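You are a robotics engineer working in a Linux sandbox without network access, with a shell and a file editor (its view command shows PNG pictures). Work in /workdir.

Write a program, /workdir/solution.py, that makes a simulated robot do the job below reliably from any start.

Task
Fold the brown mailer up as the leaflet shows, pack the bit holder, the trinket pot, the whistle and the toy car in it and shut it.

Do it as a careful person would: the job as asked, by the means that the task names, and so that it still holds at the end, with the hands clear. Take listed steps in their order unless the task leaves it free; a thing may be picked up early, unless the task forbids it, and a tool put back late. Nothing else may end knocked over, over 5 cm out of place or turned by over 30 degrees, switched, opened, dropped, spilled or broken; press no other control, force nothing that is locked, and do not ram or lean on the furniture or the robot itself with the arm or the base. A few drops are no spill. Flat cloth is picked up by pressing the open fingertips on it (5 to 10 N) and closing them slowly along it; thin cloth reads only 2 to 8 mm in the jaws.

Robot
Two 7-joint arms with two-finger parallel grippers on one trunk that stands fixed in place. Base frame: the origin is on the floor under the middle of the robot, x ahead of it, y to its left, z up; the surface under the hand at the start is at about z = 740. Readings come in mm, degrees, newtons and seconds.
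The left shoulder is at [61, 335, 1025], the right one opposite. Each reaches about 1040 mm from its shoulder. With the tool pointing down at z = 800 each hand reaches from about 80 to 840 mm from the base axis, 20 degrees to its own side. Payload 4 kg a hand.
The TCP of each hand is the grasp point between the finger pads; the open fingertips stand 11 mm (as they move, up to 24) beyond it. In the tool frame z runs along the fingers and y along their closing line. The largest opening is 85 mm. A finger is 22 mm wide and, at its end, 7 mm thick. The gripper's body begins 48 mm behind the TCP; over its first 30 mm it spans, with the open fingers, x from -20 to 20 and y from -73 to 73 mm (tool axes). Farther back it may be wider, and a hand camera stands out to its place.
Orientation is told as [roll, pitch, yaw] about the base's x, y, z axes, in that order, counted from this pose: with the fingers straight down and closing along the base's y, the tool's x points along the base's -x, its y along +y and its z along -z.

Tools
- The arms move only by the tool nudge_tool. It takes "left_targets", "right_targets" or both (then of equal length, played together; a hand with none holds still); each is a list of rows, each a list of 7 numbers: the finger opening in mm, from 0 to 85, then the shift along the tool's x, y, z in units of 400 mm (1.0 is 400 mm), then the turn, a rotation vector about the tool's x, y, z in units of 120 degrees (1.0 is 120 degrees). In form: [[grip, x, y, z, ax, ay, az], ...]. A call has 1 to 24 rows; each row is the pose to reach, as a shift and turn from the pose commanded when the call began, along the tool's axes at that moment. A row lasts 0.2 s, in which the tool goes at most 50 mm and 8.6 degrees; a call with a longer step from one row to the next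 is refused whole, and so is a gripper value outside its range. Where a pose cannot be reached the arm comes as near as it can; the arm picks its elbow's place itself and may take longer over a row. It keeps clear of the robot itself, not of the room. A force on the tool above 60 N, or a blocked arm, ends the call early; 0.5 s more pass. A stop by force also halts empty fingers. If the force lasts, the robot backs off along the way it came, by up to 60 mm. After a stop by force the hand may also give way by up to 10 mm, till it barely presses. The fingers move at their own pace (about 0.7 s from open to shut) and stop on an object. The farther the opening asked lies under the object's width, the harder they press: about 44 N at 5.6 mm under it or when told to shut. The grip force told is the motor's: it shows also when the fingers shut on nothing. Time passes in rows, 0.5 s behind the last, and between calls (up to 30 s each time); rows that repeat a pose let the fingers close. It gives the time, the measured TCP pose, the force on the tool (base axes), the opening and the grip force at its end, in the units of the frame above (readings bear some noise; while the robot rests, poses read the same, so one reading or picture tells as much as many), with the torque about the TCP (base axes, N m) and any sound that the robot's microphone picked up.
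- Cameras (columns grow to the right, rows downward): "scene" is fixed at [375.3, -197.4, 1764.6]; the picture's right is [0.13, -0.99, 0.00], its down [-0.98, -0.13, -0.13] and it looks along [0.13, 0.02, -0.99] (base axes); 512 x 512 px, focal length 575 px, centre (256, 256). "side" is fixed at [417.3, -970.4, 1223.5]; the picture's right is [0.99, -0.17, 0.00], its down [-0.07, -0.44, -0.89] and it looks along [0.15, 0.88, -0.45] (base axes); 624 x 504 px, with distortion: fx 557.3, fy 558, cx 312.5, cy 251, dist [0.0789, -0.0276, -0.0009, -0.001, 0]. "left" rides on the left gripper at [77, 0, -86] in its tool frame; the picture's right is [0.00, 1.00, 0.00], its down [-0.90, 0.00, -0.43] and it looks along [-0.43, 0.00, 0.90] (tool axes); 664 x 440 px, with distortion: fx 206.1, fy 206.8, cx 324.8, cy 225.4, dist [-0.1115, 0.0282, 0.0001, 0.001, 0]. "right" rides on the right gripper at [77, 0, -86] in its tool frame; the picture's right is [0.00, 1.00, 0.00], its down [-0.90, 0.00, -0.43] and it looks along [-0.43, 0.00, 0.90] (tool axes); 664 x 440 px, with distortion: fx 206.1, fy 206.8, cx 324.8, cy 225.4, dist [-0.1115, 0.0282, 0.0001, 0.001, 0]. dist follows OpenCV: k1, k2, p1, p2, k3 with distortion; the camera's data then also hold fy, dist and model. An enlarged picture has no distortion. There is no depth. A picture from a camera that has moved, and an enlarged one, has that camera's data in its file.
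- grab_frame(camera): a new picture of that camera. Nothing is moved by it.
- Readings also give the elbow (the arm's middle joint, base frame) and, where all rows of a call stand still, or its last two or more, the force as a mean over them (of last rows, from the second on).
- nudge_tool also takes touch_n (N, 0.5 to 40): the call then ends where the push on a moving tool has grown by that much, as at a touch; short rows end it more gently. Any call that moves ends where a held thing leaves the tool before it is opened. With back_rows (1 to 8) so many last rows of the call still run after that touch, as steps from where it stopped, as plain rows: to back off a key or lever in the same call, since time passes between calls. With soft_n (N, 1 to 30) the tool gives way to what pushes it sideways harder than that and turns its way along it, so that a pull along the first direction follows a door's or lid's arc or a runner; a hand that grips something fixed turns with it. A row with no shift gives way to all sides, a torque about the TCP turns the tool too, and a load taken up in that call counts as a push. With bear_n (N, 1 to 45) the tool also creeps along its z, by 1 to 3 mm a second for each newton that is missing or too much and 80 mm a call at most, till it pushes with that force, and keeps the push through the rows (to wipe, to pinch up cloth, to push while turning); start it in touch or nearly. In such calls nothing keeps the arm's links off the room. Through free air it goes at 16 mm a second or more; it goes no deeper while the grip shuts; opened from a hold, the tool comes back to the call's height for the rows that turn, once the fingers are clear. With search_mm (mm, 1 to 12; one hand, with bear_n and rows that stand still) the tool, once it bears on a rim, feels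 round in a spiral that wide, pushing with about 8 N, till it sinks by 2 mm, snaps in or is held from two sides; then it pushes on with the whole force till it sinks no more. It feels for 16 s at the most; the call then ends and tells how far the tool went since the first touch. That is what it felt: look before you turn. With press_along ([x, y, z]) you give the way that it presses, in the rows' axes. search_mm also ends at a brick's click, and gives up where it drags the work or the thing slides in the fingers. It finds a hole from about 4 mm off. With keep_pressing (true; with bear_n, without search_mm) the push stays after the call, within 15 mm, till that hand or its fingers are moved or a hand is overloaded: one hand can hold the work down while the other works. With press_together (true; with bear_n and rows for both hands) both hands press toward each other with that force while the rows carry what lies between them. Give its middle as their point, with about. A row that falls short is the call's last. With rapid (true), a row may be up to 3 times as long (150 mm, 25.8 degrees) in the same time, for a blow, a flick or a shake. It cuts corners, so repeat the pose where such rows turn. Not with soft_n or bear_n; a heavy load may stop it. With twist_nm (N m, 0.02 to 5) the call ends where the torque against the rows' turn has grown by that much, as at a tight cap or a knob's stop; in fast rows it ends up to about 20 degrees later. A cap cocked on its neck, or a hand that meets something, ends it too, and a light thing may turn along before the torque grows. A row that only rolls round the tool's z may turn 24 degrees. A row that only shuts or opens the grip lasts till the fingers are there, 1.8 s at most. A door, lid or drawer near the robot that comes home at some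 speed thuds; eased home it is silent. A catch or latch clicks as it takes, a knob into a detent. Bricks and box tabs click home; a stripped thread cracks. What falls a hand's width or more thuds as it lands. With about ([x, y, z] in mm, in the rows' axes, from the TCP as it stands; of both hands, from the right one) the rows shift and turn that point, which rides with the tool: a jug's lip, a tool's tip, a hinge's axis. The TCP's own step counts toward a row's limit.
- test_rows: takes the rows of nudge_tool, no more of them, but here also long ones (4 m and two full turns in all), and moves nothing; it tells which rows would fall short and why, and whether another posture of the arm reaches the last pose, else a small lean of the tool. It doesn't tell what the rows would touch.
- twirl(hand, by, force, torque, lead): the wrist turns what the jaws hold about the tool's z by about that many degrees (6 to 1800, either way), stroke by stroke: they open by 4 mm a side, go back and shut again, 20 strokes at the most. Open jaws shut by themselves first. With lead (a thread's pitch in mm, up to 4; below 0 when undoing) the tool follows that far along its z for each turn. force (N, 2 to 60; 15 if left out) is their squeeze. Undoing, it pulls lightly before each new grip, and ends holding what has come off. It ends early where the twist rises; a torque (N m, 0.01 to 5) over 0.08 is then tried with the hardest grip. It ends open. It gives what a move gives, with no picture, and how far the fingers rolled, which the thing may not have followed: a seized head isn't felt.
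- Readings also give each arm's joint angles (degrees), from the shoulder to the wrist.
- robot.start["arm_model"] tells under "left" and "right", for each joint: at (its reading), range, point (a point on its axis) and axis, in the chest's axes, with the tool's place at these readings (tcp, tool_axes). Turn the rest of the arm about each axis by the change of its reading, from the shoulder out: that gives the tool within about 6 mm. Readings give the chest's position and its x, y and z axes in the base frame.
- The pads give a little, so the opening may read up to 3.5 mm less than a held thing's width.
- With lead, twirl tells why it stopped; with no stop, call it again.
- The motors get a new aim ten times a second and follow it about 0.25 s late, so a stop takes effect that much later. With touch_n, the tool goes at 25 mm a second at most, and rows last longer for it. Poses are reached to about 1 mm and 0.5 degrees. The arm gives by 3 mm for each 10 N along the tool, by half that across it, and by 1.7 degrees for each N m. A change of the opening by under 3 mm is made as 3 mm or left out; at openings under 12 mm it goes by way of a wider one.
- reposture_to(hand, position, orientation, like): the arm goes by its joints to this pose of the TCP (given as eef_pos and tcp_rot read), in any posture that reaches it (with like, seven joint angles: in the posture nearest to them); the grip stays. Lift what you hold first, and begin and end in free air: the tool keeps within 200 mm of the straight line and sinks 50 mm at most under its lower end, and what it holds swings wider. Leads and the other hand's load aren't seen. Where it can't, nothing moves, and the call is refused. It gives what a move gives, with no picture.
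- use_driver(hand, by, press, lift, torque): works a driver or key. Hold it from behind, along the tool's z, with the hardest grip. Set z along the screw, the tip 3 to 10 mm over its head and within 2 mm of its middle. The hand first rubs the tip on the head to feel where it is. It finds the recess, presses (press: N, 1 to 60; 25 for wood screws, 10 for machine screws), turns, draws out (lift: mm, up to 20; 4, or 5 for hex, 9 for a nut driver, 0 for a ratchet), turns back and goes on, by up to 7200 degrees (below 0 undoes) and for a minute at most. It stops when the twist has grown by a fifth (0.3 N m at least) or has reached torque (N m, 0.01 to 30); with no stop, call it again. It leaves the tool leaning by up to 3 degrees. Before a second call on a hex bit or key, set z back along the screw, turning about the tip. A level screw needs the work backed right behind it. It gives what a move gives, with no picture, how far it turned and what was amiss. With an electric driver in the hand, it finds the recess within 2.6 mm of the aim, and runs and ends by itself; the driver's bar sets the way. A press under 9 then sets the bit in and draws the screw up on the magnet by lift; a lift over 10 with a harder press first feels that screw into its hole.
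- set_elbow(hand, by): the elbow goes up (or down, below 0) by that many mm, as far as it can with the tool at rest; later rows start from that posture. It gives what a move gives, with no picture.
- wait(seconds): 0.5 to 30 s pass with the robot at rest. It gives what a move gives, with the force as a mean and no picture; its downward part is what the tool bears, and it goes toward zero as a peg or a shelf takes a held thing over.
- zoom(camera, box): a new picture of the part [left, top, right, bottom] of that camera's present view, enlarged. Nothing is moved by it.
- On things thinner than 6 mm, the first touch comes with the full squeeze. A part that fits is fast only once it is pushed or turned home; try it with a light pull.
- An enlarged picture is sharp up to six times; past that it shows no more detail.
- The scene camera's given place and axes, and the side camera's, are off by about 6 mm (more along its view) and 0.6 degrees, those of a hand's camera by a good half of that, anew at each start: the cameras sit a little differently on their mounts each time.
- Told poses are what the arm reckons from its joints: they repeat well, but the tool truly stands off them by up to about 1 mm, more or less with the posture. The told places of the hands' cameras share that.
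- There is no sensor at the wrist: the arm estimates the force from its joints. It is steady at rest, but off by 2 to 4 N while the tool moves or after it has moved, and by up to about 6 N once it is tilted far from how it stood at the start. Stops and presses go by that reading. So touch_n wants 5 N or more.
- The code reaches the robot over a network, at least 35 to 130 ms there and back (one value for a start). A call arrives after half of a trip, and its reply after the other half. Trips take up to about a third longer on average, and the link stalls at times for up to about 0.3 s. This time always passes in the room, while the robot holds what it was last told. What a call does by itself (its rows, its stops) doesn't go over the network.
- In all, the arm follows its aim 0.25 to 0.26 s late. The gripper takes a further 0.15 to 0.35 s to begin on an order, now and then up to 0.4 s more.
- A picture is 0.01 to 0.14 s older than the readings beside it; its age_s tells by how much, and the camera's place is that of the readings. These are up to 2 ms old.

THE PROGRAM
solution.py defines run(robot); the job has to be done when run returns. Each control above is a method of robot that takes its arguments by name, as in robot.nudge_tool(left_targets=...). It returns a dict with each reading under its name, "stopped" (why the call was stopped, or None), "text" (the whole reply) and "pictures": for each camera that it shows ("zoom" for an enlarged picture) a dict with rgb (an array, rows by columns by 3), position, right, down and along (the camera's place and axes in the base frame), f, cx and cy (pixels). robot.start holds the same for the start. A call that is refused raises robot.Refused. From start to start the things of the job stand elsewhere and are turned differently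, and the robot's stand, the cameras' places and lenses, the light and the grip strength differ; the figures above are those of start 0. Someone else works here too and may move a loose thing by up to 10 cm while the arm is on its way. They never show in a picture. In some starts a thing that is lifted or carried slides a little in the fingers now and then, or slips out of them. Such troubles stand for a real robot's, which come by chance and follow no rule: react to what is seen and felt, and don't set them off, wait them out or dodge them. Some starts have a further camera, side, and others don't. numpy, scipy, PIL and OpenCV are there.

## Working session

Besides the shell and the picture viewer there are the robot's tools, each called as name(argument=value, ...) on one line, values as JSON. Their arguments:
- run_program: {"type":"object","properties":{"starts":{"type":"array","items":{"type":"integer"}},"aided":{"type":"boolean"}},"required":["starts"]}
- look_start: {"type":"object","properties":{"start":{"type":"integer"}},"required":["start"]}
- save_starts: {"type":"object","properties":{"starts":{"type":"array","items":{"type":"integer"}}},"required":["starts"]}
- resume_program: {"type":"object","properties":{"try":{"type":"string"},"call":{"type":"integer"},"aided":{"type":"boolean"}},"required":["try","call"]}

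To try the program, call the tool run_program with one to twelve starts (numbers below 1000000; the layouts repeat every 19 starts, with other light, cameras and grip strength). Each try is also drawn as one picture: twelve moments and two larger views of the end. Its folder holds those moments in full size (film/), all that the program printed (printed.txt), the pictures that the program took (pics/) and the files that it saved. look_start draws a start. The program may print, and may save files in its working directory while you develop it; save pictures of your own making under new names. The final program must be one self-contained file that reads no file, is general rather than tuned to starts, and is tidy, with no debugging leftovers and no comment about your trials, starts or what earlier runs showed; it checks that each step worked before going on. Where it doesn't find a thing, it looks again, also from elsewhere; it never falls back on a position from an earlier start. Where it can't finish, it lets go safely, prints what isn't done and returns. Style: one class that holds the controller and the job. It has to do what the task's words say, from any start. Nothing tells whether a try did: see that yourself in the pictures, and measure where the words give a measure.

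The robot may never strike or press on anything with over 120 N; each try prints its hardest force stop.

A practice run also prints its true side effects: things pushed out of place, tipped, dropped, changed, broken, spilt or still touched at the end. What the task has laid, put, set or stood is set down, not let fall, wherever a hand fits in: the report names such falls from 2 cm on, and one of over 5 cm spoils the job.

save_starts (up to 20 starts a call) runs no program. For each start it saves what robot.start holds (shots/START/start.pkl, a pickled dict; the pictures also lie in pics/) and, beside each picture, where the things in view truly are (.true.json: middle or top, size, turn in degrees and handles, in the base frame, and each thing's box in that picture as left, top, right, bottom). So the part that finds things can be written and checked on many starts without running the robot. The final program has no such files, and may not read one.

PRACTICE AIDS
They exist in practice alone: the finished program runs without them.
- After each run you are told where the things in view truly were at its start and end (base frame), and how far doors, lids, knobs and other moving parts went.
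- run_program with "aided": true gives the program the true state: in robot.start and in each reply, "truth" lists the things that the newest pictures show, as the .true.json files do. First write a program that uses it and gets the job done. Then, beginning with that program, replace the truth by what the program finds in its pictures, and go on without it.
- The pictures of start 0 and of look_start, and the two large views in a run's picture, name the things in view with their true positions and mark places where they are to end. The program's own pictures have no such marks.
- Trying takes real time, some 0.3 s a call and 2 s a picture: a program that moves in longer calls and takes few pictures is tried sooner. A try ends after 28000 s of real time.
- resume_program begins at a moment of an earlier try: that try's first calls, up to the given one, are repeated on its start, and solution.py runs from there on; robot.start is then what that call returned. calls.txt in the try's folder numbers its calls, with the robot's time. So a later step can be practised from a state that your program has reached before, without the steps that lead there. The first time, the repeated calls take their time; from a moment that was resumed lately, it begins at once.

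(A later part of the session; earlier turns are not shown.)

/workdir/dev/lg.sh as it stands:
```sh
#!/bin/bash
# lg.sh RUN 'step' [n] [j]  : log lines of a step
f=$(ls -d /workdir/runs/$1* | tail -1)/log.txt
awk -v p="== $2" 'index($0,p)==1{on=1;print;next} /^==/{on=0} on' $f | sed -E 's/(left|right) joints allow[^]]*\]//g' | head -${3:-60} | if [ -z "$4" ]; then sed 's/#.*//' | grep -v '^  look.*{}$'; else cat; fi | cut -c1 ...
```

run_program(starts=[14,17,8,13], aided=true)

```text
start 14: the program ran to its end; ended at 495 s after 348 calls; force stops 0; side effects: none; picture: runs/069_start14/film.png
truly, at the start (base frame, mm): brown mailer middle [455.0, -142.0, 741.0], turned -161.0 degrees; bit holder middle [440.0, 197.0, 753.0], turned -102.0 degrees; brown mailer inside top [456.0, -146.0, 743.0], turned -161.0 degrees; trinket pot middle [532.0, 156.0, 753.0], turned -95.0 degrees; whistle middle [492.0, 205.0, 752.0], turned -110.0 degrees; toy car middle [596.0, 165.0, 754.0], turned -99.0 degrees; brown mailer left outer wall middle [576.0, -101.0, 741.0], turned to 0.0 degrees (shut 90.0, open 0.0); brown mailer left wall top middle [606.0, -91.0, 741.0], turned to 0.0 degrees (shut 90.0, open 0.0); brown mailer left back ear middle [600.0, -187.0, 741.0], turned to 0.0 degrees (shut 90.0, open 0.0); brown mailer left front ear middle [542.0, -18.0, 741.0], turned to -0.0 degrees (shut 90.0, open 0.0); brown mailer back wall middle [484.0, -228.0, 741.0], turned to -0.0 degrees (shut 90.0, open 0.0); brown mailer left inner wall middle [637.0, -80.0, 741.0], turned to 0.0 degrees (shut 90.0, open 0.0); brown mailer front wall middle [426.0, -57.0, 741.0], turned to 0.0 degrees (shut 90.0, open 0.0); order tray middle [513.0,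 182.0, 746.0], turned -105.0 degrees; brown mailer left lid wing middle [616.0, -278.0, 741.0], turned to 0.0 degrees (shut 90.0, open 0.0); brown mailer lid middle [513.0, -312.0, 741.0], turned to 0.0 degrees (shut 90.0, open 0.0)
truly, at the end (base frame, mm): brown mailer middle [520.0, -114.0, 741.0], turned -91.0 degrees; bit holder middle [440.0, 197.0, 753.0], turned -102.0 degrees; brown mailer inside top [524.0, -114.0, 743.0], turned -91.0 degrees; trinket pot middle [532.0, 156.0, 753.0], turned -95.0 degrees; whistle middle [492.0, 205.0, 752.0], turned -110.0 degrees; toy car middle [596.0, 165.0, 754.0], turned -99.0 degrees; brown mailer left wall top middle [523.0, -18.0, 800.0], turned to 81.5 degrees (shut 90.0, open 0.0); brown mailer lid middle [601.0, -115.0, 857.0], turned to -16.7 degrees (shut 90.0, open 0.0); brown mailer left inner wall middle [523.0, -22.0, 772.0], turned to 97.7 degrees (shut 90.0, open 0.0); brown mailer left outer wall middle [523.0, -15.0, 771.0], turned to 89.6 degrees (shut 90.0, open 0.0); brown mailer left front ear middle [488.0, -18.0, 770.0], turned to 89.5 degrees (shut 90.0, open 0.0); brown mailer left back ear middle [557.0, -19.0, 770.0], turned to 89.5 degrees (shut 90.0, open 0.0); brown mailer left lid wing middle [603.0, -7.0, 858.0], turned to 0.1 degrees (shut 90.0, open 0.0); brown mailer right wall top middle [518.0, -209.0, 800.0], turned to 82.8 degrees (shut 90.0, open 0.0); brown mailer front wall middle [459.0, -112.0, 770.0], turned to 89.2 degrees (shut 90.0, open 0.0); brown mailer right lid wing middle [595.0, -223.0, 859.0], turned to 9.3 degrees (shut 90.0, open 0.0)
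truly, parts that move: brown mailer left outer wall turns from 90 (shut) to 0 (open) degrees: 0 at the start, 0 to 96 on the way, 89.6 at the end; brown mailer left wall top turns from 90 (shut) to 0 (open) degrees: 0 at the start, 0 to 89.4 on the way, 81.5 at the end; brown mailer left back ear turns from 90 (shut) to 0 (open) degrees: 0 at the start, -11.3 to 128.9 on the way, 89.5 at the end; brown mailer left front ear turns from 90 (shut) to 0 (open) degrees: -0 at the start, -0 to 132.2 on the way, 89.5 at the end; brown mailer back wall turns from 90 (shut) to 0 (open) degrees: -0 at the start, -0 to 140.1 on the way, 89.3 at the end; brown mailer left inner wall turns from 90 (shut) to 0 (open) degrees: 0 at the start, 0 to 110 on the way, 97.7 at the end; brown mailer front wall turns from 90 (shut) to 0 (open) degrees: 0 at the start, 0 to 132 on the way, 89.2 at the end; brown mailer left lid wing turns from 90 (shut) to 0 (open) degrees: 0 at the start, 0 to 0.1 on the way, 0.1 at the end
FAILED the front wall call 107 130
GAVE UP the left wing call 348 a pose is out of reach
elbow 184 at 273 calls 348

start 17: the program ran to its end; ended at 137 s after 105 calls; force stops 0; side effects: order box is still touched; picture: runs/069_start17/film.png
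truly, at the start (base frame, mm): brown mailer middle [423.0, -237.0, 741.0], turned -86.0 degrees; bit holder middle [430.0, 91.0, 753.0], turned -105.0 degrees; brown mailer inside top [427.0, -237.0, 743.0], turned -86.0 degrees; trinket pot middle [520.0, 46.0, 753.0], turned -98.0 degrees; whistle middle [483.0, 97.0, 752.0], turned -113.0 degrees; toy car middle [585.0, 52.0, 754.0], turned -102.0 degrees; brown mailer back wall middle [514.0, -230.0, 741.0], turned to -0.0 degrees (shut 90.0, open 0.0); order tray middle [502.0, 73.0, 746.0], turned -108.0 degrees; brown mailer lid middle [602.0, -224.0, 741.0], turned to -0.0 degrees (shut 90.0, open 0.0); brown mailer left back ear middle [503.0, -109.0, 741.0], turned to 0.0 degrees (shut 90.0, open 0.0); brown mailer right back ear middle [521.0, -352.0, 741.0], turned to 0.0 degrees (shut 90.0, open 0.0); brown mailer left outer wall middle [414.0, -110.0, 741.0], turned to 0.0 degrees (shut 90.0, open 0.0); brown mailer right outer wall middle [433.0, -364.0, 741.0], turned to 0.0 degrees (shut 90.0, open 0.0); brown mailer left lid wing middle [596.0, -116.0, 741.0], turned to 0.0 degrees (shut 90.0, open 0.0); brown mailer right lid wing middle [612.0, -332.0, 741.0], turned to 0.0 degrees (shut 90.0, open 0.0); brown mailer front wall middle [333.0, -244.0, 741.0], turned to 0.0 degrees (shut 90.0, open 0.0)
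truly, at the end (base frame, mm): brown mailer middle [475.0, -298.0, 741.0], turned -90.0 degrees; bit holder middle [430.0, 91.0, 753.0], turned -105.0 degrees; brown mailer inside top [479.0, -298.0, 743.0], turned -90.0 degrees; trinket pot middle [520.0, 46.0, 753.0], turned -98.0 degrees; whistle middle [483.0, 97.0, 752.0], turned -113.0 degrees; toy car middle [585.0, 52.0, 754.0], turned -102.0 degrees; brown mailer back wall middle [546.0, -298.0, 769.0], turned to 71.5 degrees (shut 90.0, open 0.0); brown mailer left outer wall middle [476.0, -170.0, 742.0], turned to 0.0 degrees (shut 90.0, open 0.0); brown mailer left back ear middle [546.0, -176.0, 768.0], turned to -0.7 degrees (shut 90.0, open 0.0); brown mailer front wall middle [385.0, -297.0, 742.0], turned to 0.7 degrees (shut 90.0, open 0.0); brown mailer lid middle [590.0, -298.0, 845.0], turned to -17.2 degrees (shut 90.0, open 0.0); brown mailer left wall top middle [476.0, -138.0, 742.0], turned to -0.0 degrees (shut 90.0, open 0.0); brown mailer left front ear middle [386.0, -175.0, 742.0], turned to 0.0 degrees (shut 90.0, open 0.0); brown mailer left lid wing middle [591.0, -190.0, 846.0], turned to 0.1 degrees (shut 90.0, open 0.0); brown mailer right outer wall middle [474.0, -425.0, 742.0], turned to 0.0 degrees (shut 90.0, open 0.0); brown mailer right back ear middle [545.0, -420.0, 768.0], turned to -0.7 degrees (shut 90.0, open 0.0)
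truly, parts that move: brown mailer back wall turns from 90 (shut) to 0 (open) degrees: -0 at the start, -0 to 140.5 on the way, 71.5 at the end; brown mailer lid turns from 90 (shut) to 0 (open) degrees: -0 at the start, -37.6 to 5.6 on the way, -17.2 at the end; brown mailer left back ear turns from 90 (shut) to 0 (open) degrees: 0 at the start, -12 to 0 on the way, -0.7 at the end; brown mailer right back ear turns from 90 (shut) to 0 (open) degrees: 0 at the start, -12 to 0 on the way, -0.7 at the end; brown mailer left outer wall turns from 90 (shut) to 0 (open) degrees: 0 at the start, 0 to 0.1 on the way, 0 at the end; brown mailer right outer wall turns from 90 (shut) to 0 (open) degrees: 0 at the start, 0 to 0 on the way, 0 at the end; brown mailer left lid wing turns from 90 (shut) to 0 (open) degrees: 0 at the start, 0 to 0.1 on the way, 0.1 at the end; brown mailer right lid wing turns from 90 (shut) to 0 (open) degrees: 0 at the start, -11.8 to 69.8 on the way, 3.6 at the end
GAVE UP the front wall call 105 stopped in row 4 (left hand): the arm was blocked; the commanded pose is now the measured one
elbow 154 at 12 calls 105

start 8: the program ran to its end; ended at 373 s after 264 calls; force stops 0; side effects: order box right front ear is still touched; order box right back ear is still touched; picture: runs/069_start8/film.png
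truly, at the start (base frame, mm): brown mailer middle [390.0, -221.0, 741.0], turned -113.0 degrees; bit holder middle [332.0, 157.0, 753.0], turned -85.0 degrees; brown mailer inside top [393.0, -223.0, 743.0], turned -113.0 degrees; trinket pot middle [431.0, 147.0, 753.0], turned -78.0 degrees; whistle middle [379.0, 181.0, 752.0], turned -93.0 degrees; toy car middle [490.0, 174.0, 754.0], turned -82.0 degrees; brown mailer back wall middle [473.0, -256.0, 741.0], turned to -0.0 degrees (shut 90.0, open 0.0); brown mailer left back ear middle [519.0, -143.0, 741.0], turned to 0.0 degrees (shut 90.0, open 0.0); order tray middle [405.0, 166.0, 746.0], turned -88.0 degrees; brown mailer lid middle [555.0, -291.0, 741.0], turned to -0.0 degrees (shut 90.0, open 0.0); brown mailer left lid wing middle [598.0, -191.0, 741.0], turned to 0.0 degrees (shut 90.0, open 0.0); brown mailer left outer wall middle [439.0, -104.0, 741.0], turned to 0.0 degrees (shut 90.0, open 0.0); brown mailer left wall top middle [452.0, -74.0, 741.0], turned to 0.0 degrees (shut 90.0, open 0.0); brown mailer left inner wall middle [464.0, -45.0, 741.0], turned to 0.0 degrees (shut 90.0, open 0.0); brown mailer tuck flap middle [634.0, -324.0, 741.0], turned to -0.0 degrees (shut 90.0, open 0.0); brown mailer right back ear middle [425.0, -369.0, 741.0], turned to 0.0 degrees (shut 90.0, open 0.0)
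truly, at the end (base frame, mm): brown mailer middle [429.0, -132.0, 742.0], turned -91.0 degrees; bit holder middle [332.0, 157.0, 753.0], turned -85.0 degrees; brown mailer inside top [433.0, -132.0, 743.0], turned -91.0 degrees; trinket pot middle [431.0, 147.0, 753.0], turned -78.0 degrees; whistle middle [379.0, 181.0, 752.0], turned -93.0 degrees; toy car middle [490.0, 174.0, 754.0], turned -82.0 degrees; brown mailer right back ear middle [465.0, -233.0, 772.0], turned to 77.3 degrees (shut 90.0, open 0.0); brown mailer right front ear middle [389.0, -232.0, 772.0], turned to 76.4 degrees (shut 90.0, open 0.0); brown mailer right inner wall middle [427.0, -293.0, 805.0], turned to 30.3 degrees (shut 90.0, open 0.0); brown mailer right wall top middle [427.0, -280.0, 777.0], turned to 3.6 degrees (shut 90.0, open 0.0); brown mailer right outer wall middle [427.0, -254.0, 758.0], turned to 34.7 degrees (shut 90.0, open 0.0); brown mailer left inner wall middle [432.0, 20.0, 814.0], turned to 32.3 degrees (shut 90.0, open 0.0); brown mailer left wall top middle [432.0, 11.0, 784.0], turned to 1.4 degrees (shut 90.0, open 0.0); brown mailer right lid wing middle [517.0, -242.0, 856.0], turned to 4.4 degrees (shut 90.0, open 0.0); order tray middle [405.0, 166.0, 746.0], turned -88.0 degrees; brown mailer left outer wall middle [431.0, -12.0, 762.0], turned to 43.4 degrees (shut 90.0, open 0.0)
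truly, parts that move: brown mailer back wall turns from 90 (shut) to 0 (open) degrees: -0 at the start, -0 to 140.3 on the way, 85.6 at the end; brown mailer left back ear turns from 90 (shut) to 0 (open) degrees: 0 at the start, -11.6 to 130.1 on the way, 74.9 at the end; brown mailer lid turns from 90 (shut) to 0 (open) degrees: -0 at the start, -36.6 to 4.3 on the way, -16.9 at the end; brown mailer left lid wing turns from 90 (shut) to 0 (open) degrees: 0 at the start, 0 to 0.1 on the way, 0.1 at the end; brown mailer left outer wall turns from 90 (shut) to 0 (open) degrees: 0 at the start, 0 to 94.9 on the way, 43.4 at the end; brown mailer left wall top turns from 90 (shut) to 0 (open) degrees: 0 at the start, -0.1 to 13.4 on the way, 1.4 at the end; brown mailer left inner wall turns from 90 (shut) to 0 (open) degrees: 0 at the start, 0 to 64.9 on the way, 32.3 at the end; brown mailer tuck flap turns from 90 (shut) to 0 (open) degrees: -0 at the start, -0 to 0.1 on the way, 0.1 at the end
FAILED the front wall call 98 121
LEANT 264
GAVE UP the left inner wall call 264 stopped in row 4 (left hand): the arm was blocked (upper arm on something outside); the commanded pose is now the measured one
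elbow 195 at 264 calls 264

start 13: the program ran to its end; ended at 410 s after 272 calls; force stops 0; side effects: order box left side is still touched; order box left inner is still touched; picture: runs/069_start13/film.png
truly, at the start (base frame, mm): brown mailer middle [362.0, -111.0, 741.0], turned -111.0 degrees; bit holder middle [377.0, 234.0, 753.0], turned -87.0 degrees; brown mailer inside top [366.0, -112.0, 743.0], turned -111.0 degrees; trinket pot middle [476.0, 218.0, 753.0], turned -80.0 degrees; whistle middle [425.0, 255.0, 752.0], turned -95.0 degrees; toy car middle [536.0, 243.0, 754.0], turned -84.0 degrees; brown mailer back wall middle [447.0, -143.0, 741.0], turned to -0.0 degrees (shut 90.0, open 0.0); brown mailer left back ear middle [489.0, -28.0, 741.0], turned to 0.0 degrees (shut 90.0, open 0.0); brown mailer left outer wall middle [407.0, 9.0, 741.0], turned to 0.0 degrees (shut 90.0, open 0.0); brown mailer lid middle [530.0, -174.0, 741.0], turned to -0.0 degrees (shut 90.0, open 0.0); brown mailer left lid wing middle [570.0, -73.0, 741.0], turned to 0.0 degrees (shut 90.0, open 0.0); brown mailer left wall top middle [419.0, 39.0, 741.0], turned to 0.0 degrees (shut 90.0, open 0.0); brown mailer left inner wall middle [430.0, 69.0, 741.0], turned to 0.0 degrees (shut 90.0, open 0.0); brown mailer front wall middle [278.0, -79.0, 741.0], turned to 0.0 degrees (shut 90.0, open 0.0); brown mailer right back ear middle [402.0, -257.0, 741.0], turned to 0.0 degrees (shut 90.0, open 0.0); brown mailer left front ear middle [322.0, 35.0, 741.0], turned to -0.0 degrees (shut 90.0, open 0.0)
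truly, at the end (base frame, mm): brown mailer middle [395.0, 174.0, 811.0], turned 168.0 degrees; bit holder middle [377.0, 234.0, 753.0], turned -87.0 degrees; brown mailer inside top [395.0, 170.0, 809.0], turned 168.0 degrees; trinket pot middle [476.0, 218.0, 753.0], turned -80.0 degrees; whistle middle [425.0, 255.0, 752.0], turned -95.0 degrees; toy car middle [536.0, 243.0, 754.0], turned -84.0 degrees; brown mailer left front ear middle [472.0, 168.0, 885.0], turned to 89.7 degrees (shut 90.0, open 0.0); brown mailer left wall top middle [465.0, 119.0, 883.0], turned to 23.4 degrees (shut 90.0, open 0.0); brown mailer left inner wall middle [457.0, 135.0, 863.0], turned to 124.4 degrees (shut 90.0, open 0.0); brown mailer left outer wall middle [477.0, 138.0, 860.0], turned to 90.2 degrees (shut 90.0, open 0.0); brown mailer left back ear middle [474.0, 106.0, 837.0], turned to 89.7 degrees (shut 90.0, open 0.0); brown mailer front wall middle [384.0, 210.0, 872.0], turned to 79.9 degrees (shut 90.0, open 0.0); brown mailer right inner wall middle [226.0, 162.0, 819.0], turned to 31.0 degrees (shut 90.0, open 0.0); brown mailer right front ear middle [287.0, 206.0, 830.0], turned to 75.2 degrees (shut 90.0, open 0.0); brown mailer right wall top middle [246.0, 177.0, 800.0], turned to 1.1 degrees (shut 90.0, open 0.0); brown mailer right outer wall middle [276.0, 185.0, 791.0], turned to 41.9 degrees (shut 90.0, open 0.0)
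truly, parts that move: brown mailer back wall turns from 90 (shut) to 0 (open) degrees: -0 at the start, -0 to 138.9 on the way, 79.6 at the end; brown mailer left back ear turns from 90 (shut) to 0 (open) degrees: 0 at the start, -8.7 to 129.3 on the way, 89.7 at the end; brown mailer left outer wall turns from 90 (shut) to 0 (open) degrees: 0 at the start, 0 to 96.5 on the way, 90.2 at the end; brown mailer lid turns from 90 (shut) to 0 (open) degrees: -0 at the start, -80.6 to 4.8 on the way, -44.7 at the end; brown mailer left lid wing turns from 90 (shut) to 0 (open) degrees: 0 at the start, 0 to 0.1 on the way, 0.1 at the end; brown mailer left wall top turns from 90 (shut) to 0 (open) degrees: 0 at the start, -0.1 to 70.8 on the way, 23.4 at the end; brown mailer left inner wall turns from 90 (shut) to 0 (open) degrees: 0 at the start, 0 to 128 on the way, 124.4 at the end; brown mailer front wall turns from 90 (shut) to 0 (open) degrees: 0 at the start, 0 to 129.8 on the way, 79.9 at the end
GAVE UP the left inner wall call 272 a pose is out of reach
elbow 172 at 249 calls 272
```

```bash
cd /workdir; dev/lg.sh 069_start14 'the front' 18 | cut -c1-130 | tail -14; dev/lg.sh 069_start14 'the left wing' 30 j | tail -2;  dev/lg.sh 069_start17 'the front' 18 j | tail -4; dev/lg.sh 069_start8 'the left inner' 30 j | tail -2; dev/lg.sh 069_start13 'the left inner' 40 | cut -c1-150; dev/lg.sh 069_start14 'the left inner' 40 | cut -c1-150 | tail -19
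```

```text
[111] 144 hold L(-15.3,15.7,79.2|0,-0,1|0)  
[112] 145 hold L(-14.4,14.9,9.8|1,0,1|0)  
[113] 147 hold L(-13.1,16.2,8.0|-10,-11,39|0) box=(502,-183,-91,0) 
[114] 148 hold L(-13.0,16.4,8.1|-4,-4,43|0)  
[117] 150 pry R(30.3,-131.4,109.7|-0,-1,1|0)  
[118] 152 pry R(29.7,-132.6,7.9|-1,1,1|0)  
[119] 154 pry R(31.1,-122.0,-0.2|-1,-16,6|0) box=(504,-184,-91,0) 
[120] 156 pry R(32.1,-108.1,34.6|2,-14,2|0) front=38 box=(505,-184,-90,0) 
[121] 156 fold_front_wall R(30.3,-138.5,37.2|0,1,0|0) front=14 
[122] 158 fold_front_wall R(45.2,-134.3,2.4|0,-1,1|0)  
[123] 162 push_over R(45.3,-38.4,35.5|2,-1,1|0)  
[124] 168 fold_front_wall L(-14.2,17.5,8.1|-3,-2,42|0) R(45.1,-38.8,34.8|1,-1,1|0)  
[125] 171 push_over R(45.1,-99.4,38.3|0,-0,0|0)  
[126] 172 fold_front_wall R(85.8,-109.9,107.7|2,-0,-0|0)  
  look 50 [520.0, -114.0, -91.0] {}
[348] 495 hold R(11.7,-1.3,107.2|43,3,19|0)  right hand out of reach, approached as far as the arm can: row 2 (row 2: the arm would meet the other arm; short by 20.0 mm and 1.0 degrees) # [43, 44, 15, 79, -26, 53, 71] [-12, 39, -3
[102] 131 hold L(-15.3,16.4,80.4|0,2,0|0)  # [51, 55, 12, 65, -44, 46, 71] [-55, 36, -34, 88, 1, 69, 114] [279, 62, 1264]
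[103] 133 hold L(-15.3,14.8,10.3|-0,2,-1|0)  # [50, 60, 10, 67, -48, 39, 77] [-55, 37, -34, 88, 1, 69, 114] [298, 49, 1229]
[104] 135 hold L(-12.6,16.9,7.7|-11,-8,33|0) box=(474,-297,-90,0) # [49, 61, 8, 67, -48, 38, 79] [-55, 37, -34, 88, 1, 69, 114] [302, 51, 1226]
[105] 136 hold L(-12.1,17.5,8.6|-1,-0,1|0) box=(475,-298,-90,0) stops so far: 1 stopped in row 4 (left hand): the arm was blocked; the commanded pose is now the measured one # [48, 60, 6, 68, -49, 35, 81] [-55, 37, -34, 88, 1, 69,
  look 39 [429.0, -132.0, -91.0] {'front': 86, 'back': 86, 'RO': 28}
[264] 373 crease_ridge L(-213.3,-4.0,51.6|-1,-0,1|0) LO=43 RBE=77 RO=35 the left upper arm leant on something, up to 27 N stops so far: 1 stopped in row 4 (left hand): the arm was blocked (upper arm on something outside); the comm
== the left inner wall call 238
[239] 350 hold_walls_upright R(104.4,-0.5,133.8|1,-1,1|84) RBE=74 
[242] 353 hold_walls_upright R(103.2,-0.1,69.9|0,-0,1|84)  
[243] 354 hold_walls_upright R(103.9,-0.1,63.0|-1,-2,1|84)  
[244] 355 hold_walls_upright R(103.8,-0.0,60.3|1,-1,3|72) back=73 front=73 box=(475,-58,-91,0) 
[245] 356 hold_walls_upright R(103.3,0.5,57.6|1,-2,4|58) back=80 front=78 RBE=75 RO=42 
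[246] 357 hold_walls_upright R(103.3,1.2,55.2|1,-1,7|48) back=84 front=81 RO=32 
  look 36 [475.0, -58.0, -91.0] {'front': 81, 'back': 84, 'RO': 32}
[249] 359 crease_ridge L(-215.6,-3.8,50.0|2,2,-0|0) LO=45 RFE=75 RI=31 
[250] 364 crease_ridge L(-90.7,-4.0,62.4|-5,-7,24|0) LBE=102 LFE=97 LO=91 LT=64 LI=34 RBE=76 RO=34 box=(474,-60,-91,0) 
[251] 367 crease_ridge L(-90.4,-3.9,62.0|-3,-6,22|0) R(104.7,0.9,55.2|2,-0,6|48) LBE=103 LFE=98 LO=92 LT=71 LI=33 box=(475,-60,-91,0) 
[252] 369 crease_ridge L(-169.6,-4.6,80.8|0,-0,-0|0) LFE=80 LO=52 LT=36 LI=31 
[253] 372 roll_in L(-187.4,-3.9,76.9|-0,-2,2|76) LO=51 
[254] 375 roll_in L(-90.9,-4.5,50.4|-0,0,1|76) LBE=90 LFE=93 LO=90 LT=62 LI=49 
[255] 379 roll_in L(-85.1,-4.2,12.4|2,-0,2|33) LBE=89 LFE=89 LO=89 LT=66 LI=92 
[256] 383 roll_in L(-93.0,-3.6,12.4|3,-0,-0|12) LBE=90 LFE=90 LO=90 LI=111 RFE=74 box=(475,-59,-91,0) 
[257] 385 roll_in L(-94.3,-4.2,12.5|2,-1,-0|9) LI=114 RO=32 box=(474,-59,-91,0) 
[258] 388 roll_in L(-94.5,-2.4,5.4|-2,-4,20|10) LT=67 LI=113 box=(475,-59,-91,0) 
[259] 389 roll_in L(-94.2,-3.9,6.0|1,-0,-0|9) box=(474,-59,-91,0) 
[260] 391 roll_in L(-94.0,-4.3,8.0|1,-0,1|41) LBE=89 LFE=89 LO=89 LT=60 LI=103 
[261] 392 roll_in L(-95.3,-3.8,91.5|0,-1,1|40) LBE=88 LFE=87 LO=78 LT=42 LI=76 RBE=75 box=(479,-40,-93,13) 
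[262] 396 lock_side L(-98.7,10.5,96.4|-1,18,3|45) LBE=90 LFE=90 LO=90 LT=41 LI=124 RBE=73 RW=-2 RO=34 box=(467,-37,-120,15) 
[263] 398 lock_side L(-99.0,2.2,70.1|-2,25,5|52) back=82 LT=47 RBE=89 RW=1 box=(457,-47,-120,7) 
[264] 400 lock_side L(-88.6,-9.1,50.0|10,12,-0|52) front=82 lid=-56 LT=52 LI=123 RBE=76 box=(434,-61,-125,1) 
[265] 402 retire L(-82.5,-12.1,142.2|15,10,-8|52) back=80 front=81 lid=-81 LT=18 LI=128 RBE=75 box=(450,-31,-129,31) 
[266] 403 retire L(-170.2,-15.8,157.6|1,1,-1|11) back=79 front=80 lid=-45 LT=28 LI=118 box=(394,155,164,46) stopped in row 3 (right hand): the held th
[267] 404 retire L(-199.6,-15.0,164.6|0,1,-1|11) LT=27 LI=119 box=(393,173,169,42) 
[268] 405 reposture L(-199.4,-15.0,164.4|1,1,-1|10) back=80 LT=25 LI=122 box=(394,173,169,42) 
  look 37 [394.0, 173.0, 169.0] {'LO': 90, 'LT': 25, 'LI': 122, 'front': 80, 'back': 80, 'LFE': 90, 'LBE': 90}
[271] 406 retire R(-141.7,315.3,145.4|2,0,1|48) LT=24 LI=123 box=(395,174,168,43) 
[272] 410 retire R(185.9,-2.1,163.4|1,-1,1|0) LT=23 LI=124 RFE=75 RO=42 right hand out of reach, approached as far as the arm can: row 13 (row 13: the
[276] 392 crease_ridge L(-169.5,-4.3,80.5|0,2,1|0) LFE=83 LO=52 LT=44 
[277] 395 roll_in L(-187.8,-3.7,76.7|-2,2,1|76) LO=51 RBE=78 
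[278] 398 roll_in L(-91.4,-4.0,49.8|-1,1,3|76) LBE=90 LFE=90 LO=90 LT=70 LI=43 RFE=79 RO=36 
[279] 402 roll_in L(-86.1,-4.3,12.5|0,2,5|32) LFE=89 LO=89 LT=89 LI=70 
[280] 405 roll_in L(-92.6,-4.1,12.1|4,2,2|13) LFE=90 LO=90 LT=70 LI=106 RO=35 box=(520,-141,-91,0) 
[281] 407 roll_in L(-94.4,-3.8,12.1|2,2,3|9) LI=110 RBE=77 RFE=78 RO=34 
[282] 410 roll_in L(-94.3,-3.7,11.0|-5,-7,30|9) LT=78 LI=103 
[283] 411 roll_in L(-94.3,-3.7,10.9|-1,-1,12|9) LT=79 LI=102 
[284] 414 roll_in L(-94.8,-3.9,7.4|0,2,1|40) LT=78 LI=101 
[285] 415 roll_in L(-94.5,-3.9,90.8|-1,1,2|40)  
[286] 418 lock_side L(-93.9,-3.8,89.2|0,1,0|0)  
[287] 419 lock_side L(-94.8,-4.4,64.3|1,1,2|0)  
[288] 421 lock_side L(-93.9,-3.5,61.3|-5,-5,21|0) LT=81 LI=98 RO=32 heard: click, click 
[289] 422 retire L(-94.2,-3.7,132.4|-1,2,1|0) RBE=76 RO=29 
[290] 424 retire L(-199.9,-15.2,164.8|2,0,1|0) back=86 front=86 RO=28 
[291] 425 reposture L(-200.0,-15.6,164.9|2,0,3|0)  
  look 42 [520.0, -141.0, -91.0] {'LO': -99, 'LT': -99, 'LI': -99, 'front': 86, 'back': 86, 'LFE': -99, 'LBE': -99}
[294] 426 retire R(103.1,-1.6,143.1|-0,-0,-0|48)  
[295] 428 retire R(199.8,-14.7,164.8|2,0,1|0)  
```

```bash
cd /workdir; for k in 8 14; do dev/lg.sh 069_start$k 'the left inner' 12 | grep -E "upright|crease" | tail -6| cut -c1-150; done; grep -E "^\[264\]" runs/069_start8/log.txt | sed 's/.*#//'; grep -E "^\[27[0-6]\]" runs/069_start14/log.txt | sed 's/.*#//'; dev/lg.sh 069_start14 'the front' 24 | cut -c1-130 | tail -6; dev/lg.sh 069_start14 'the right inner' 40 | cut -c1-150 | tail -22|head -18;  grep -E "^\[34[0-8]\]" runs/069_start14/log.txt | cut -c1-70,150-
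```

```text
[257] 365 hold_walls_upright R(103.0,1.1,69.2|-2,-1,0|84)  
[258] 366 hold_walls_upright R(103.0,0.9,62.7|-0,-1,1|84)  
[259] 368 hold_walls_upright R(102.5,1.0,58.3|-1,-1,6|62) back=78 front=79 RFE=76 RO=45 
[260] 369 hold_walls_upright R(102.4,1.2,57.4|-0,-1,5|59) back=80 front=81 RO=40 RI=30 
[261] 370 hold_walls_upright R(102.0,2.0,54.1|-1,0,8|47) back=86 front=86 RO=28 
[264] 373 crease_ridge L(-213.3,-4.0,51.6|-1,-0,1|0) LO=43 RBE=77 RO=35 the left upper arm leant on something, up to 27 N stops so far: 1 stopped in r
[268] 378 hold_walls_upright R(103.3,0.4,60.2|2,-1,3|71) back=73 front=75 RO=50 
[269] 379 hold_walls_upright R(102.6,-0.3,57.3|1,1,5|58) back=79 front=81 RFE=76 RO=41 RI=31 
[270] 381 hold_walls_upright R(102.7,0.0,54.5|2,0,7|48) back=84 front=85 RBE=76 RO=30 
[273] 382 crease_ridge L(-215.3,-4.5,49.9|1,0,-0|0) LO=44 RBE=75 
[274] 387 crease_ridge L(-91.4,-3.6,61.4|-6,-4,22|0) LBE=92 LFE=92 LO=91 LT=79 LI=31 RBE=77 RFE=78 RO=35 box=(520,-143,-91,0) 
[275] 390 crease_ridge L(-91.3,-3.5,61.1|-5,-4,22|0) R(103.7,0.1,54.6|2,1,6|48) LT=81 
 [-5, 39, -20, 124, -70, 21, 149] [-8, 34, -31, 116, 30, 36, 45] [321, 361, 1353]
 [28, 30, 14, 92, -32, 56, 92] [-7, 41, -28, 100, 26, 44, 55] [251, 232, 1386]
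 [-6, 45, -21, 106, -44, 28, 124] [-7, 41, -28, 100, 26, 44, 55] [354, 366, 1323]
 [46, 45, 15, 84, -21, 44, 69] [-7, 41, -28, 100, 26, 44, 55] [270, 118, 1321]
 [46, 45, 15, 84, -21, 44, 69] [-7, 41, -28, 100, 26, 44, 55] [270, 118, 1321]
 [39, 38, 14, 92, -20, 43, 76] [-7, 41, -28, 100, 26, 44, 55] [268, 168, 1351]
[126] 172 fold_front_wall R(85.8,-109.9,107.7|2,-0,-0|0)  
[127] 173 retire R(85.4,-110.4,145.3|1,-1,-1|0)  
[128] 174 retire R(200.0,-13.8,165.5|-0,-1,2|0)  
  look 21 [505.0, -184.0, -90.0] {'front': 14}
FAILED the front wall
[131] 175 hold L(-19.4,9.8,90.9|2,1,-0|0) box=(502,-180,-90,0) 
[306] 439 crease_ridge R(92.1,-2.5,61.0|4,-6,27|0) RBE=90 RFE=90 RO=90 RT=83 RI=32 
[307] 442 crease_ridge L(-92.9,-3.5,61.3|0,0,20|0) R(92.1,-2.4,60.9|4,-6,27|0) RT=84 
[308] 444 crease_ridge R(169.8,-3.0,79.6|0,-1,-2|0) RO=52 RT=46 
[309] 447 roll_in R(187.3,-3.3,76.5|1,-1,0|76) RFE=85 
[310] 450 roll_in R(91.4,-3.0,48.6|1,-1,2|76) RFE=90 RO=90 RT=69 RI=43 
[311] 454 roll_in R(85.4,-3.5,11.4|-1,-0,2|32) RBE=89 RFE=89 RO=89 RT=98 RI=58 
[312] 459 roll_in R(94.1,-3.4,11.0|0,0,-1|12) RBE=90 RFE=90 RO=90 RT=70 RI=107 stopped in row 13 (right hand): the held thing left the tool; the comma
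[313] 460 roll_in R(93.9,-3.5,11.8|-0,1,-2|13)  
[314] 461 roll_in R(96.1,-3.8,11.7|3,1,0|9) LT=82 RI=110 
[315] 464 roll_in R(95.7,-3.8,10.0|7,-9,30|9) RT=80 RI=100 heard: click, click 
[316] 465 roll_in R(95.7,-3.7,10.0|5,-3,8|9) RT=81 
[317] 468 roll_in R(94.8,-4.1,7.3|1,-2,0|40) RT=80 RI=99 
[318] 468 roll_in R(94.8,-4.2,90.1|0,1,-1|40)  
[319] 472 lock_side R(94.3,-4.1,89.6|1,1,0|0)  
[320] 472 lock_side R(93.8,-3.8,64.0|0,-1,1|0)  
[321] 475 lock_side R(93.0,-3.0,61.2|2,-9,27|0) RT=83 RI=96 
[322] 476 retire R(93.6,-4.3,132.2|-1,-1,-1|0) front=89 
[323] 477 retire R(200.3,-14.7,165.4|0,-0,-0|0) back=89 
[342] 493 hold R(25.6,1.8,127.5|31,1,8|0)  # [44, 44, 16, 75, -25, 57,
[345] 494 hold R(17.3,0.5,125.9|42,6,9|0)  # [43, 43, 15, 77, -26, 55,
[348] 495 hold R(11.7,-1.3,107.2|43,3,19|0)  right hand out of reach, m; short by 20.0 mm and 1.0 degrees) # [43, 44, 15, 79, -26, 53, 71] [-12, 39, -34, 99, -1, 40, 75] [278, 130, 1323]
```

```bash
cd /workdir; ls; wc -l src/*; cat src/a_head.py src/b_arm.py
```

```text
dev
pics
runs
shots
solution.py
src
start0
  121 src/a_head.py
  146 src/b_arm.py
    7 src/build.sh
   15 src/c_see.py
  450 src/d_job.py
   84 src/z_dev.py
  823 total
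"""Fold the brown mailer as the leaflet shows, pack the four things in it and shut it.

Places on the mailer are given in its own frame: the origin lies on the table under the middle of
its base, x runs along the base to the right, y toward the lid and z up. Millimetres and degrees.
"""
import cv2
import numpy as np
from scipy import ndimage
from scipy.spatial.transform import Rotation

HANDS = ("left", "right")
SIDE = {"left": -1, "right": 1}
OTHER = {"left": "right", "right": "left"}
X, Y, Z = np.eye(3)
TOOL_DOWN = np.diag([-1.0, 1.0, -1.0])
POSTURE = {"left": [58, 44, 42, 92, -35, 50, 65], "right": [-5, 38, -20, 100, 10, 50, 80]}
SIDE_GIVE = 0.5  # mm by which an arm gives sideways for each newton

TABLE = 740.0
CARD = 2.8
SQUARE = -90.0  # the mailer's yaw with its lid away from the robot
HALF_DEPTH, WALL, LID = 61.4, 58.0, 119.6
RIM = WALL + CARD / 2
PIVOT = (0, 58, 0)  # middle of the smallest circle round the flat blank

THINGS = {  # place in the mailer (x, y) and the direction in which the fingers close there
    "trinket pot": (0, 30, 0),
    "whistle": (0, -22, 0),
    "toy car": (50, -1, 90),
    "bit holder": (-49, -1, 90),
}


def sin(degrees):
    return np.sin(np.radians(degrees))


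def cos(degrees):
    return np.cos(np.radians(degrees))


def wrap(degrees, period=360):
    return (degrees + period / 2) % period - period / 2


def turn(axis, degrees):
    return Rotation.from_rotvec(np.radians(degrees) * np.asarray(axis, float)).as_matrix()


def rigid(rotation, shift):
    matrix = np.eye(4)
    matrix[:3, :3], matrix[:3, 3] = rotation, shift
    return matrix


def apply(matrix, points):
    return np.asarray(points, float) @ matrix[:3, :3].T + matrix[:3, 3]


def on_table(x, y, yaw):
    return rigid(turn(Z, yaw), (x, y, TABLE))


def finger_reach(opening):
    """How far the fingertips stand beyond the TCP."""
    return np.sqrt(57.15 ** 2 - (opening / 2 - 5.9) ** 2) - 32.85


def blank():
    """The panels of the flat blank: parent, a point of the crease, the way out from it, outline."""
    def strip(y0, y1, x):
        return [(-x, y0), (-x, y1), (x, y1), (x, y0)]

    panels = {
        "base": (None, (0, 0), (0, 0), strip(-61.4, 61.4, 98.3)),
        "front": ("base", (0, -61.4), (0, -1), strip(-61.4, -119.4, 95)),
        "back": ("base", (0, 61.4), (0, 1), strip(61.4, 119.4, 95)),
        "lid": ("back", (0, 119.4), (0, 1), strip(119.4, 239, 87.5)),
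        "tuck": ("lid", (0, 239), (0, 1), strip(239, 290, 83)),
    }
    ear = [(95, 63), (150, 63), (150, 101.4), (130, 114.4), (95, 119.4)]
    wing = [(87.5, 121), (97.5, 124), (111.5, 136), (124.5, 153), (135.5, 170), (135.5, 213), (89.5, 230)]
    for hand, s in SIDE.items():
        for name, parent, x, outline in (
                ("wing", "lid", 87.5, wing),
                ("back ear", "back", 95, ear),
                ("front ear", "front", 95, [(u, -v) for u, v in ear]),
                ("outer", "base", 98.3, [(98.3, -61.4), (156.2, -61.4), (156.2, 61.4), (98.3, 61.4)]),
                ("top", hand + " outer", 156.2, [(156.2, -60), (163.1, -60), (163.1, 60), (156.2, 60)]),
                ("inner", hand + " top", 163.1, [(163.1, -56), (218.5, -56), (218.5, 56), (163.1, 56)])):
            panels[f"{hand} {name}"] = (parent, (s * x, 0), (s, 0), [(s * u, v) for u, v in outline])
    return panels


PANELS = blank()


def fold(angles):
    """Where each panel of the flat blank goes when its creases stand at these angles."""
    moves = {None: np.eye(4)}
    for name, (parent, point, out, _) in PANELS.items():
        crease = np.array([*point, CARD / 2])
        rotation = turn(np.cross([*out, 0], Z), angles.get(name, 0))
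        moves[name] = moves[parent] @ rigid(rotation, crease - rotation @ crease)
    return moves


class MailerPacker:
    """The controller of both arms and the job that it does."""

    def __init__(self, robot):
        self.robot = robot
        self.readings = robot.start
        self.aim = {hand: self.tool(hand) for hand in HANDS}
        self.grip = {hand: 85.0 for hand in HANDS}
        self.carrying = False
        self.clicks = 0
        self.place = np.array([0.0, 0.0, SQUARE])
        self.angles = dict.fromkeys(PANELS, 0.0)
        self.tray = self.tray_side = self.leaflet = None

    # ---- Moving the arms. A pose is (TCP position, tool rotation, opening), in the base frame.

    def call(self, control, **arguments):
        reply = getattr(self.robot, control)(**arguments)
        if "left_eef_pos" in reply:
            self.readings = reply
        self.clicks += sum(line.count("click") for line in reply["text"].splitlines() if line.startswith("heard"))
        return reply

    def tool(self, hand):
        rotation = Rotation.from_euler("xyz", self.readings[hand + "_tcp_rot"], degrees=True).as_matrix()
        return np.array(self.readings[hand + "_eef_pos"], float), rotation @ TOOL_DOWN

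    def force(self, hand):
        return np.array(self.readings[hand + "_contact_force"], float)

    def fingertip(self, hand):
        """The middle of the fingertips in the mailer's frame."""
        position, rotation = self.tool(hand)
        reach = finger_reach(np.clip(self.readings[hand + "_width"], 0, 85))
        return apply(np.linalg.inv(on_table(*self.place)), position + reach * rotation[:, 2])

    def pointing(self, at, along, camera, opening=0, edge=(0, 0), frame=None):
        """The pose with the fingertips' middle (or the point `edge` beside it) at `at`."""
        frame = on_table(*self.place) if frame is None else frame
        x = camera - along * (camera @ along)
        x = x / np.linalg.norm(x)
        rotation = frame[:3, :3] @ np.column_stack([x, np.cross(along, x), along])
        return apply(frame, at) - rotation @ [*edge, finger_reach(opening)], rotation, opening

    def pose(self, hand, at, lean=0, back=0, camera=None, **how):
        """Fingers down; the hand leans to its own side and toward the lid, its camera on the inside."""
        out = SIDE[hand] * X
        along = turn(X, -back) @ (-out * sin(lean) - Z * cos(lean))
        return self.pointing(at, along, -out if camera is None else camera, **how)

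    def behind(self, hand, at, face, gap=0, **how):
        """The pose in which the shut fingertips stand `gap` off a panel whose outer normal is `face`."""
        rotation = on_table(*self.place)[:3, :3].T @ self.pose(hand, at, **how)[1]
        thickness = np.abs(face @ rotation[:, :2]) @ [11, 7]
        return self.pose(hand, at + face * (CARD / 2 + thickness + gap), **how)

    def shifted(self, pose, by):
        return pose[0] + on_table(*self.place)[:3, :3] @ by, *pose[1:]

    def present(self, hand, opening=None):
        return *self.aim[hand], self.grip[hand] if opening is None else opening

    def rows(self, paths, step, swing):
        """Cut the hands' paths into rows of equal count that are short enough."""
        rows = {hand: [] for hand in paths}
        last = {hand: self.aim[hand] for hand in paths}
        for index in range(max(map(len, paths.values()))):
            goal = {hand: path[min(index, len(path) - 1)] for hand, path in paths.items()}
            shift = {hand: goal[hand][0] - last[hand][0] for hand in paths}
            twist = {hand: Rotation.from_matrix(last[hand][1].T @ goal[hand][1]) for hand in paths}
            need = max(max(np.linalg.norm(shift[hand]) / step, np.degrees(twist[hand].magnitude()) / swing)
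                       for hand in paths)
            count = max(1, int(np.ceil(need - 1e-6)))
            for hand in paths:
                for part in np.arange(1, count + 1) / count:
                    rotation = Rotation.from_rotvec(twist[hand].as_rotvec() * part).as_matrix()
                    rows[hand].append((last[hand][0] + shift[hand] * part, last[hand][1] @ rotation, goal[hand][2]))
            last = goal
        return rows

    def play(self, paths, step=45, swing=8, dwell=0, **options):
        """Move the hands through their poses together. Returns False where a touch ended the move."""
        paths = {hand: list(path) for hand, path in paths.items()}
        paths = {hand: path + path[-1:] * dwell for hand, path in paths.items()}
        for _ in range(12):
            rows = self.rows(paths, step, swing)
            total = len(next(iter(rows.values())))
            count = int(np.ceil(total / np.ceil(total / 24)))
            targets = {}
            for hand in rows:
                position, rotation = self.aim[hand]
                targets[hand + "_targets"] = [
                    [float(opening), *(rotation.T @ (p - position) / 400).tolist(),
                     *(Rotation.from_matrix(rotation.T @ r).as_rotvec(degrees=True) / 120).tolist()]
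                    for p, r, opening in rows[hand][:count]]
            reply = self.call("nudge_tool", **targets, **options)
            stop = reply["stopped"]
            short = any(words in reply["text"] for words in ("out of reach", "short by", "would meet"))
            for hand in rows:
                position, rotation, self.grip[hand] = rows[hand][count - 1]
                self.aim[hand] = self.tool(hand) if stop or short or "bear_n" in options else (position, rotation)
            if short:
                raise RuntimeError("a pose is out of reach")
            if stop and "left the tool" in stop and not self.carrying:
                count = int(stop.partition("row ")[2].split()[0].strip(":,.;")) - 1 if "row " in stop else 0
            elif stop and "touch_n" in options and "left the tool" not in stop:
                return False
            elif stop:
                raise RuntimeError(stop)
            if count >= total:
                return True
            paths = {hand: path[count:] for hand, path in rows.items()}
        raise RuntimeError("the move is stopped again and again")

    def move(self, hand, *poses, **how):
        return self.play({hand: poses}, **how)

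    def approach(self, hand, *poses, **how):
        """Move through free air and take the pose that is reached as the new zero of the aim."""
        self.move(hand, *poses, **how)
        self.aim[hand] = self.tool(hand)

    def rise(self, hand, height):
        self.approach(hand, self.shifted(self.present(hand), height * Z))

    def press(self, paths, force, **how):
        """Follow the paths while bearing straight down."""
        down = self.aim[next(iter(paths))][1].T @ -Z
        self.play(paths, bear_n=force, press_along=down.tolist(), **how)

    def reposture(self, hand, pose):
        """Go to a pose in free air, with the elbow in its working place."""
        orientation = Rotation.from_matrix(pose[1] @ TOOL_DOWN).as_euler("xyz", degrees=True)
        self.call("reposture_to", hand=hand, position=pose[0].tolist(), orientation=orientation.tolist(),
                  like=POSTURE[hand])
        self.aim[hand] = self.tool(hand)

    def beside(self, hand, **how):
        """The waiting pose beside the mailer, from which the hand's camera sees it."""
        return self.pose(hand, (SIDE[hand] * 200, -15, 165), 20, **how)

    def tuck_elbow(self):
        """Keep the left elbow on the inside, away from whatever stands at that end of the table."""
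        if self.readings["left_joint angles"][2] < POSTURE["left"][2] - 20:
            self.reposture("left", self.present("left"))

    def retire(self, *hands):
        """Lift the hands clear and take them to their waiting poses."""
        for hand in hands:
            if self.fingertip(hand)[2] < 115:
                self.rise(hand, 145 - self.fingertip(hand)[2])
            if self.aim[hand][1][:, 0] @ self.beside(hand)[1][:, 0] < -0.5:
                self.move(hand, self.beside(hand, camera=Y))
            self.approach(hand, self.beside(hand))
            if hand == "left":
                self.tuck_elbow()

    def pause(self, seconds):
        self.call("wait", seconds=seconds)
```

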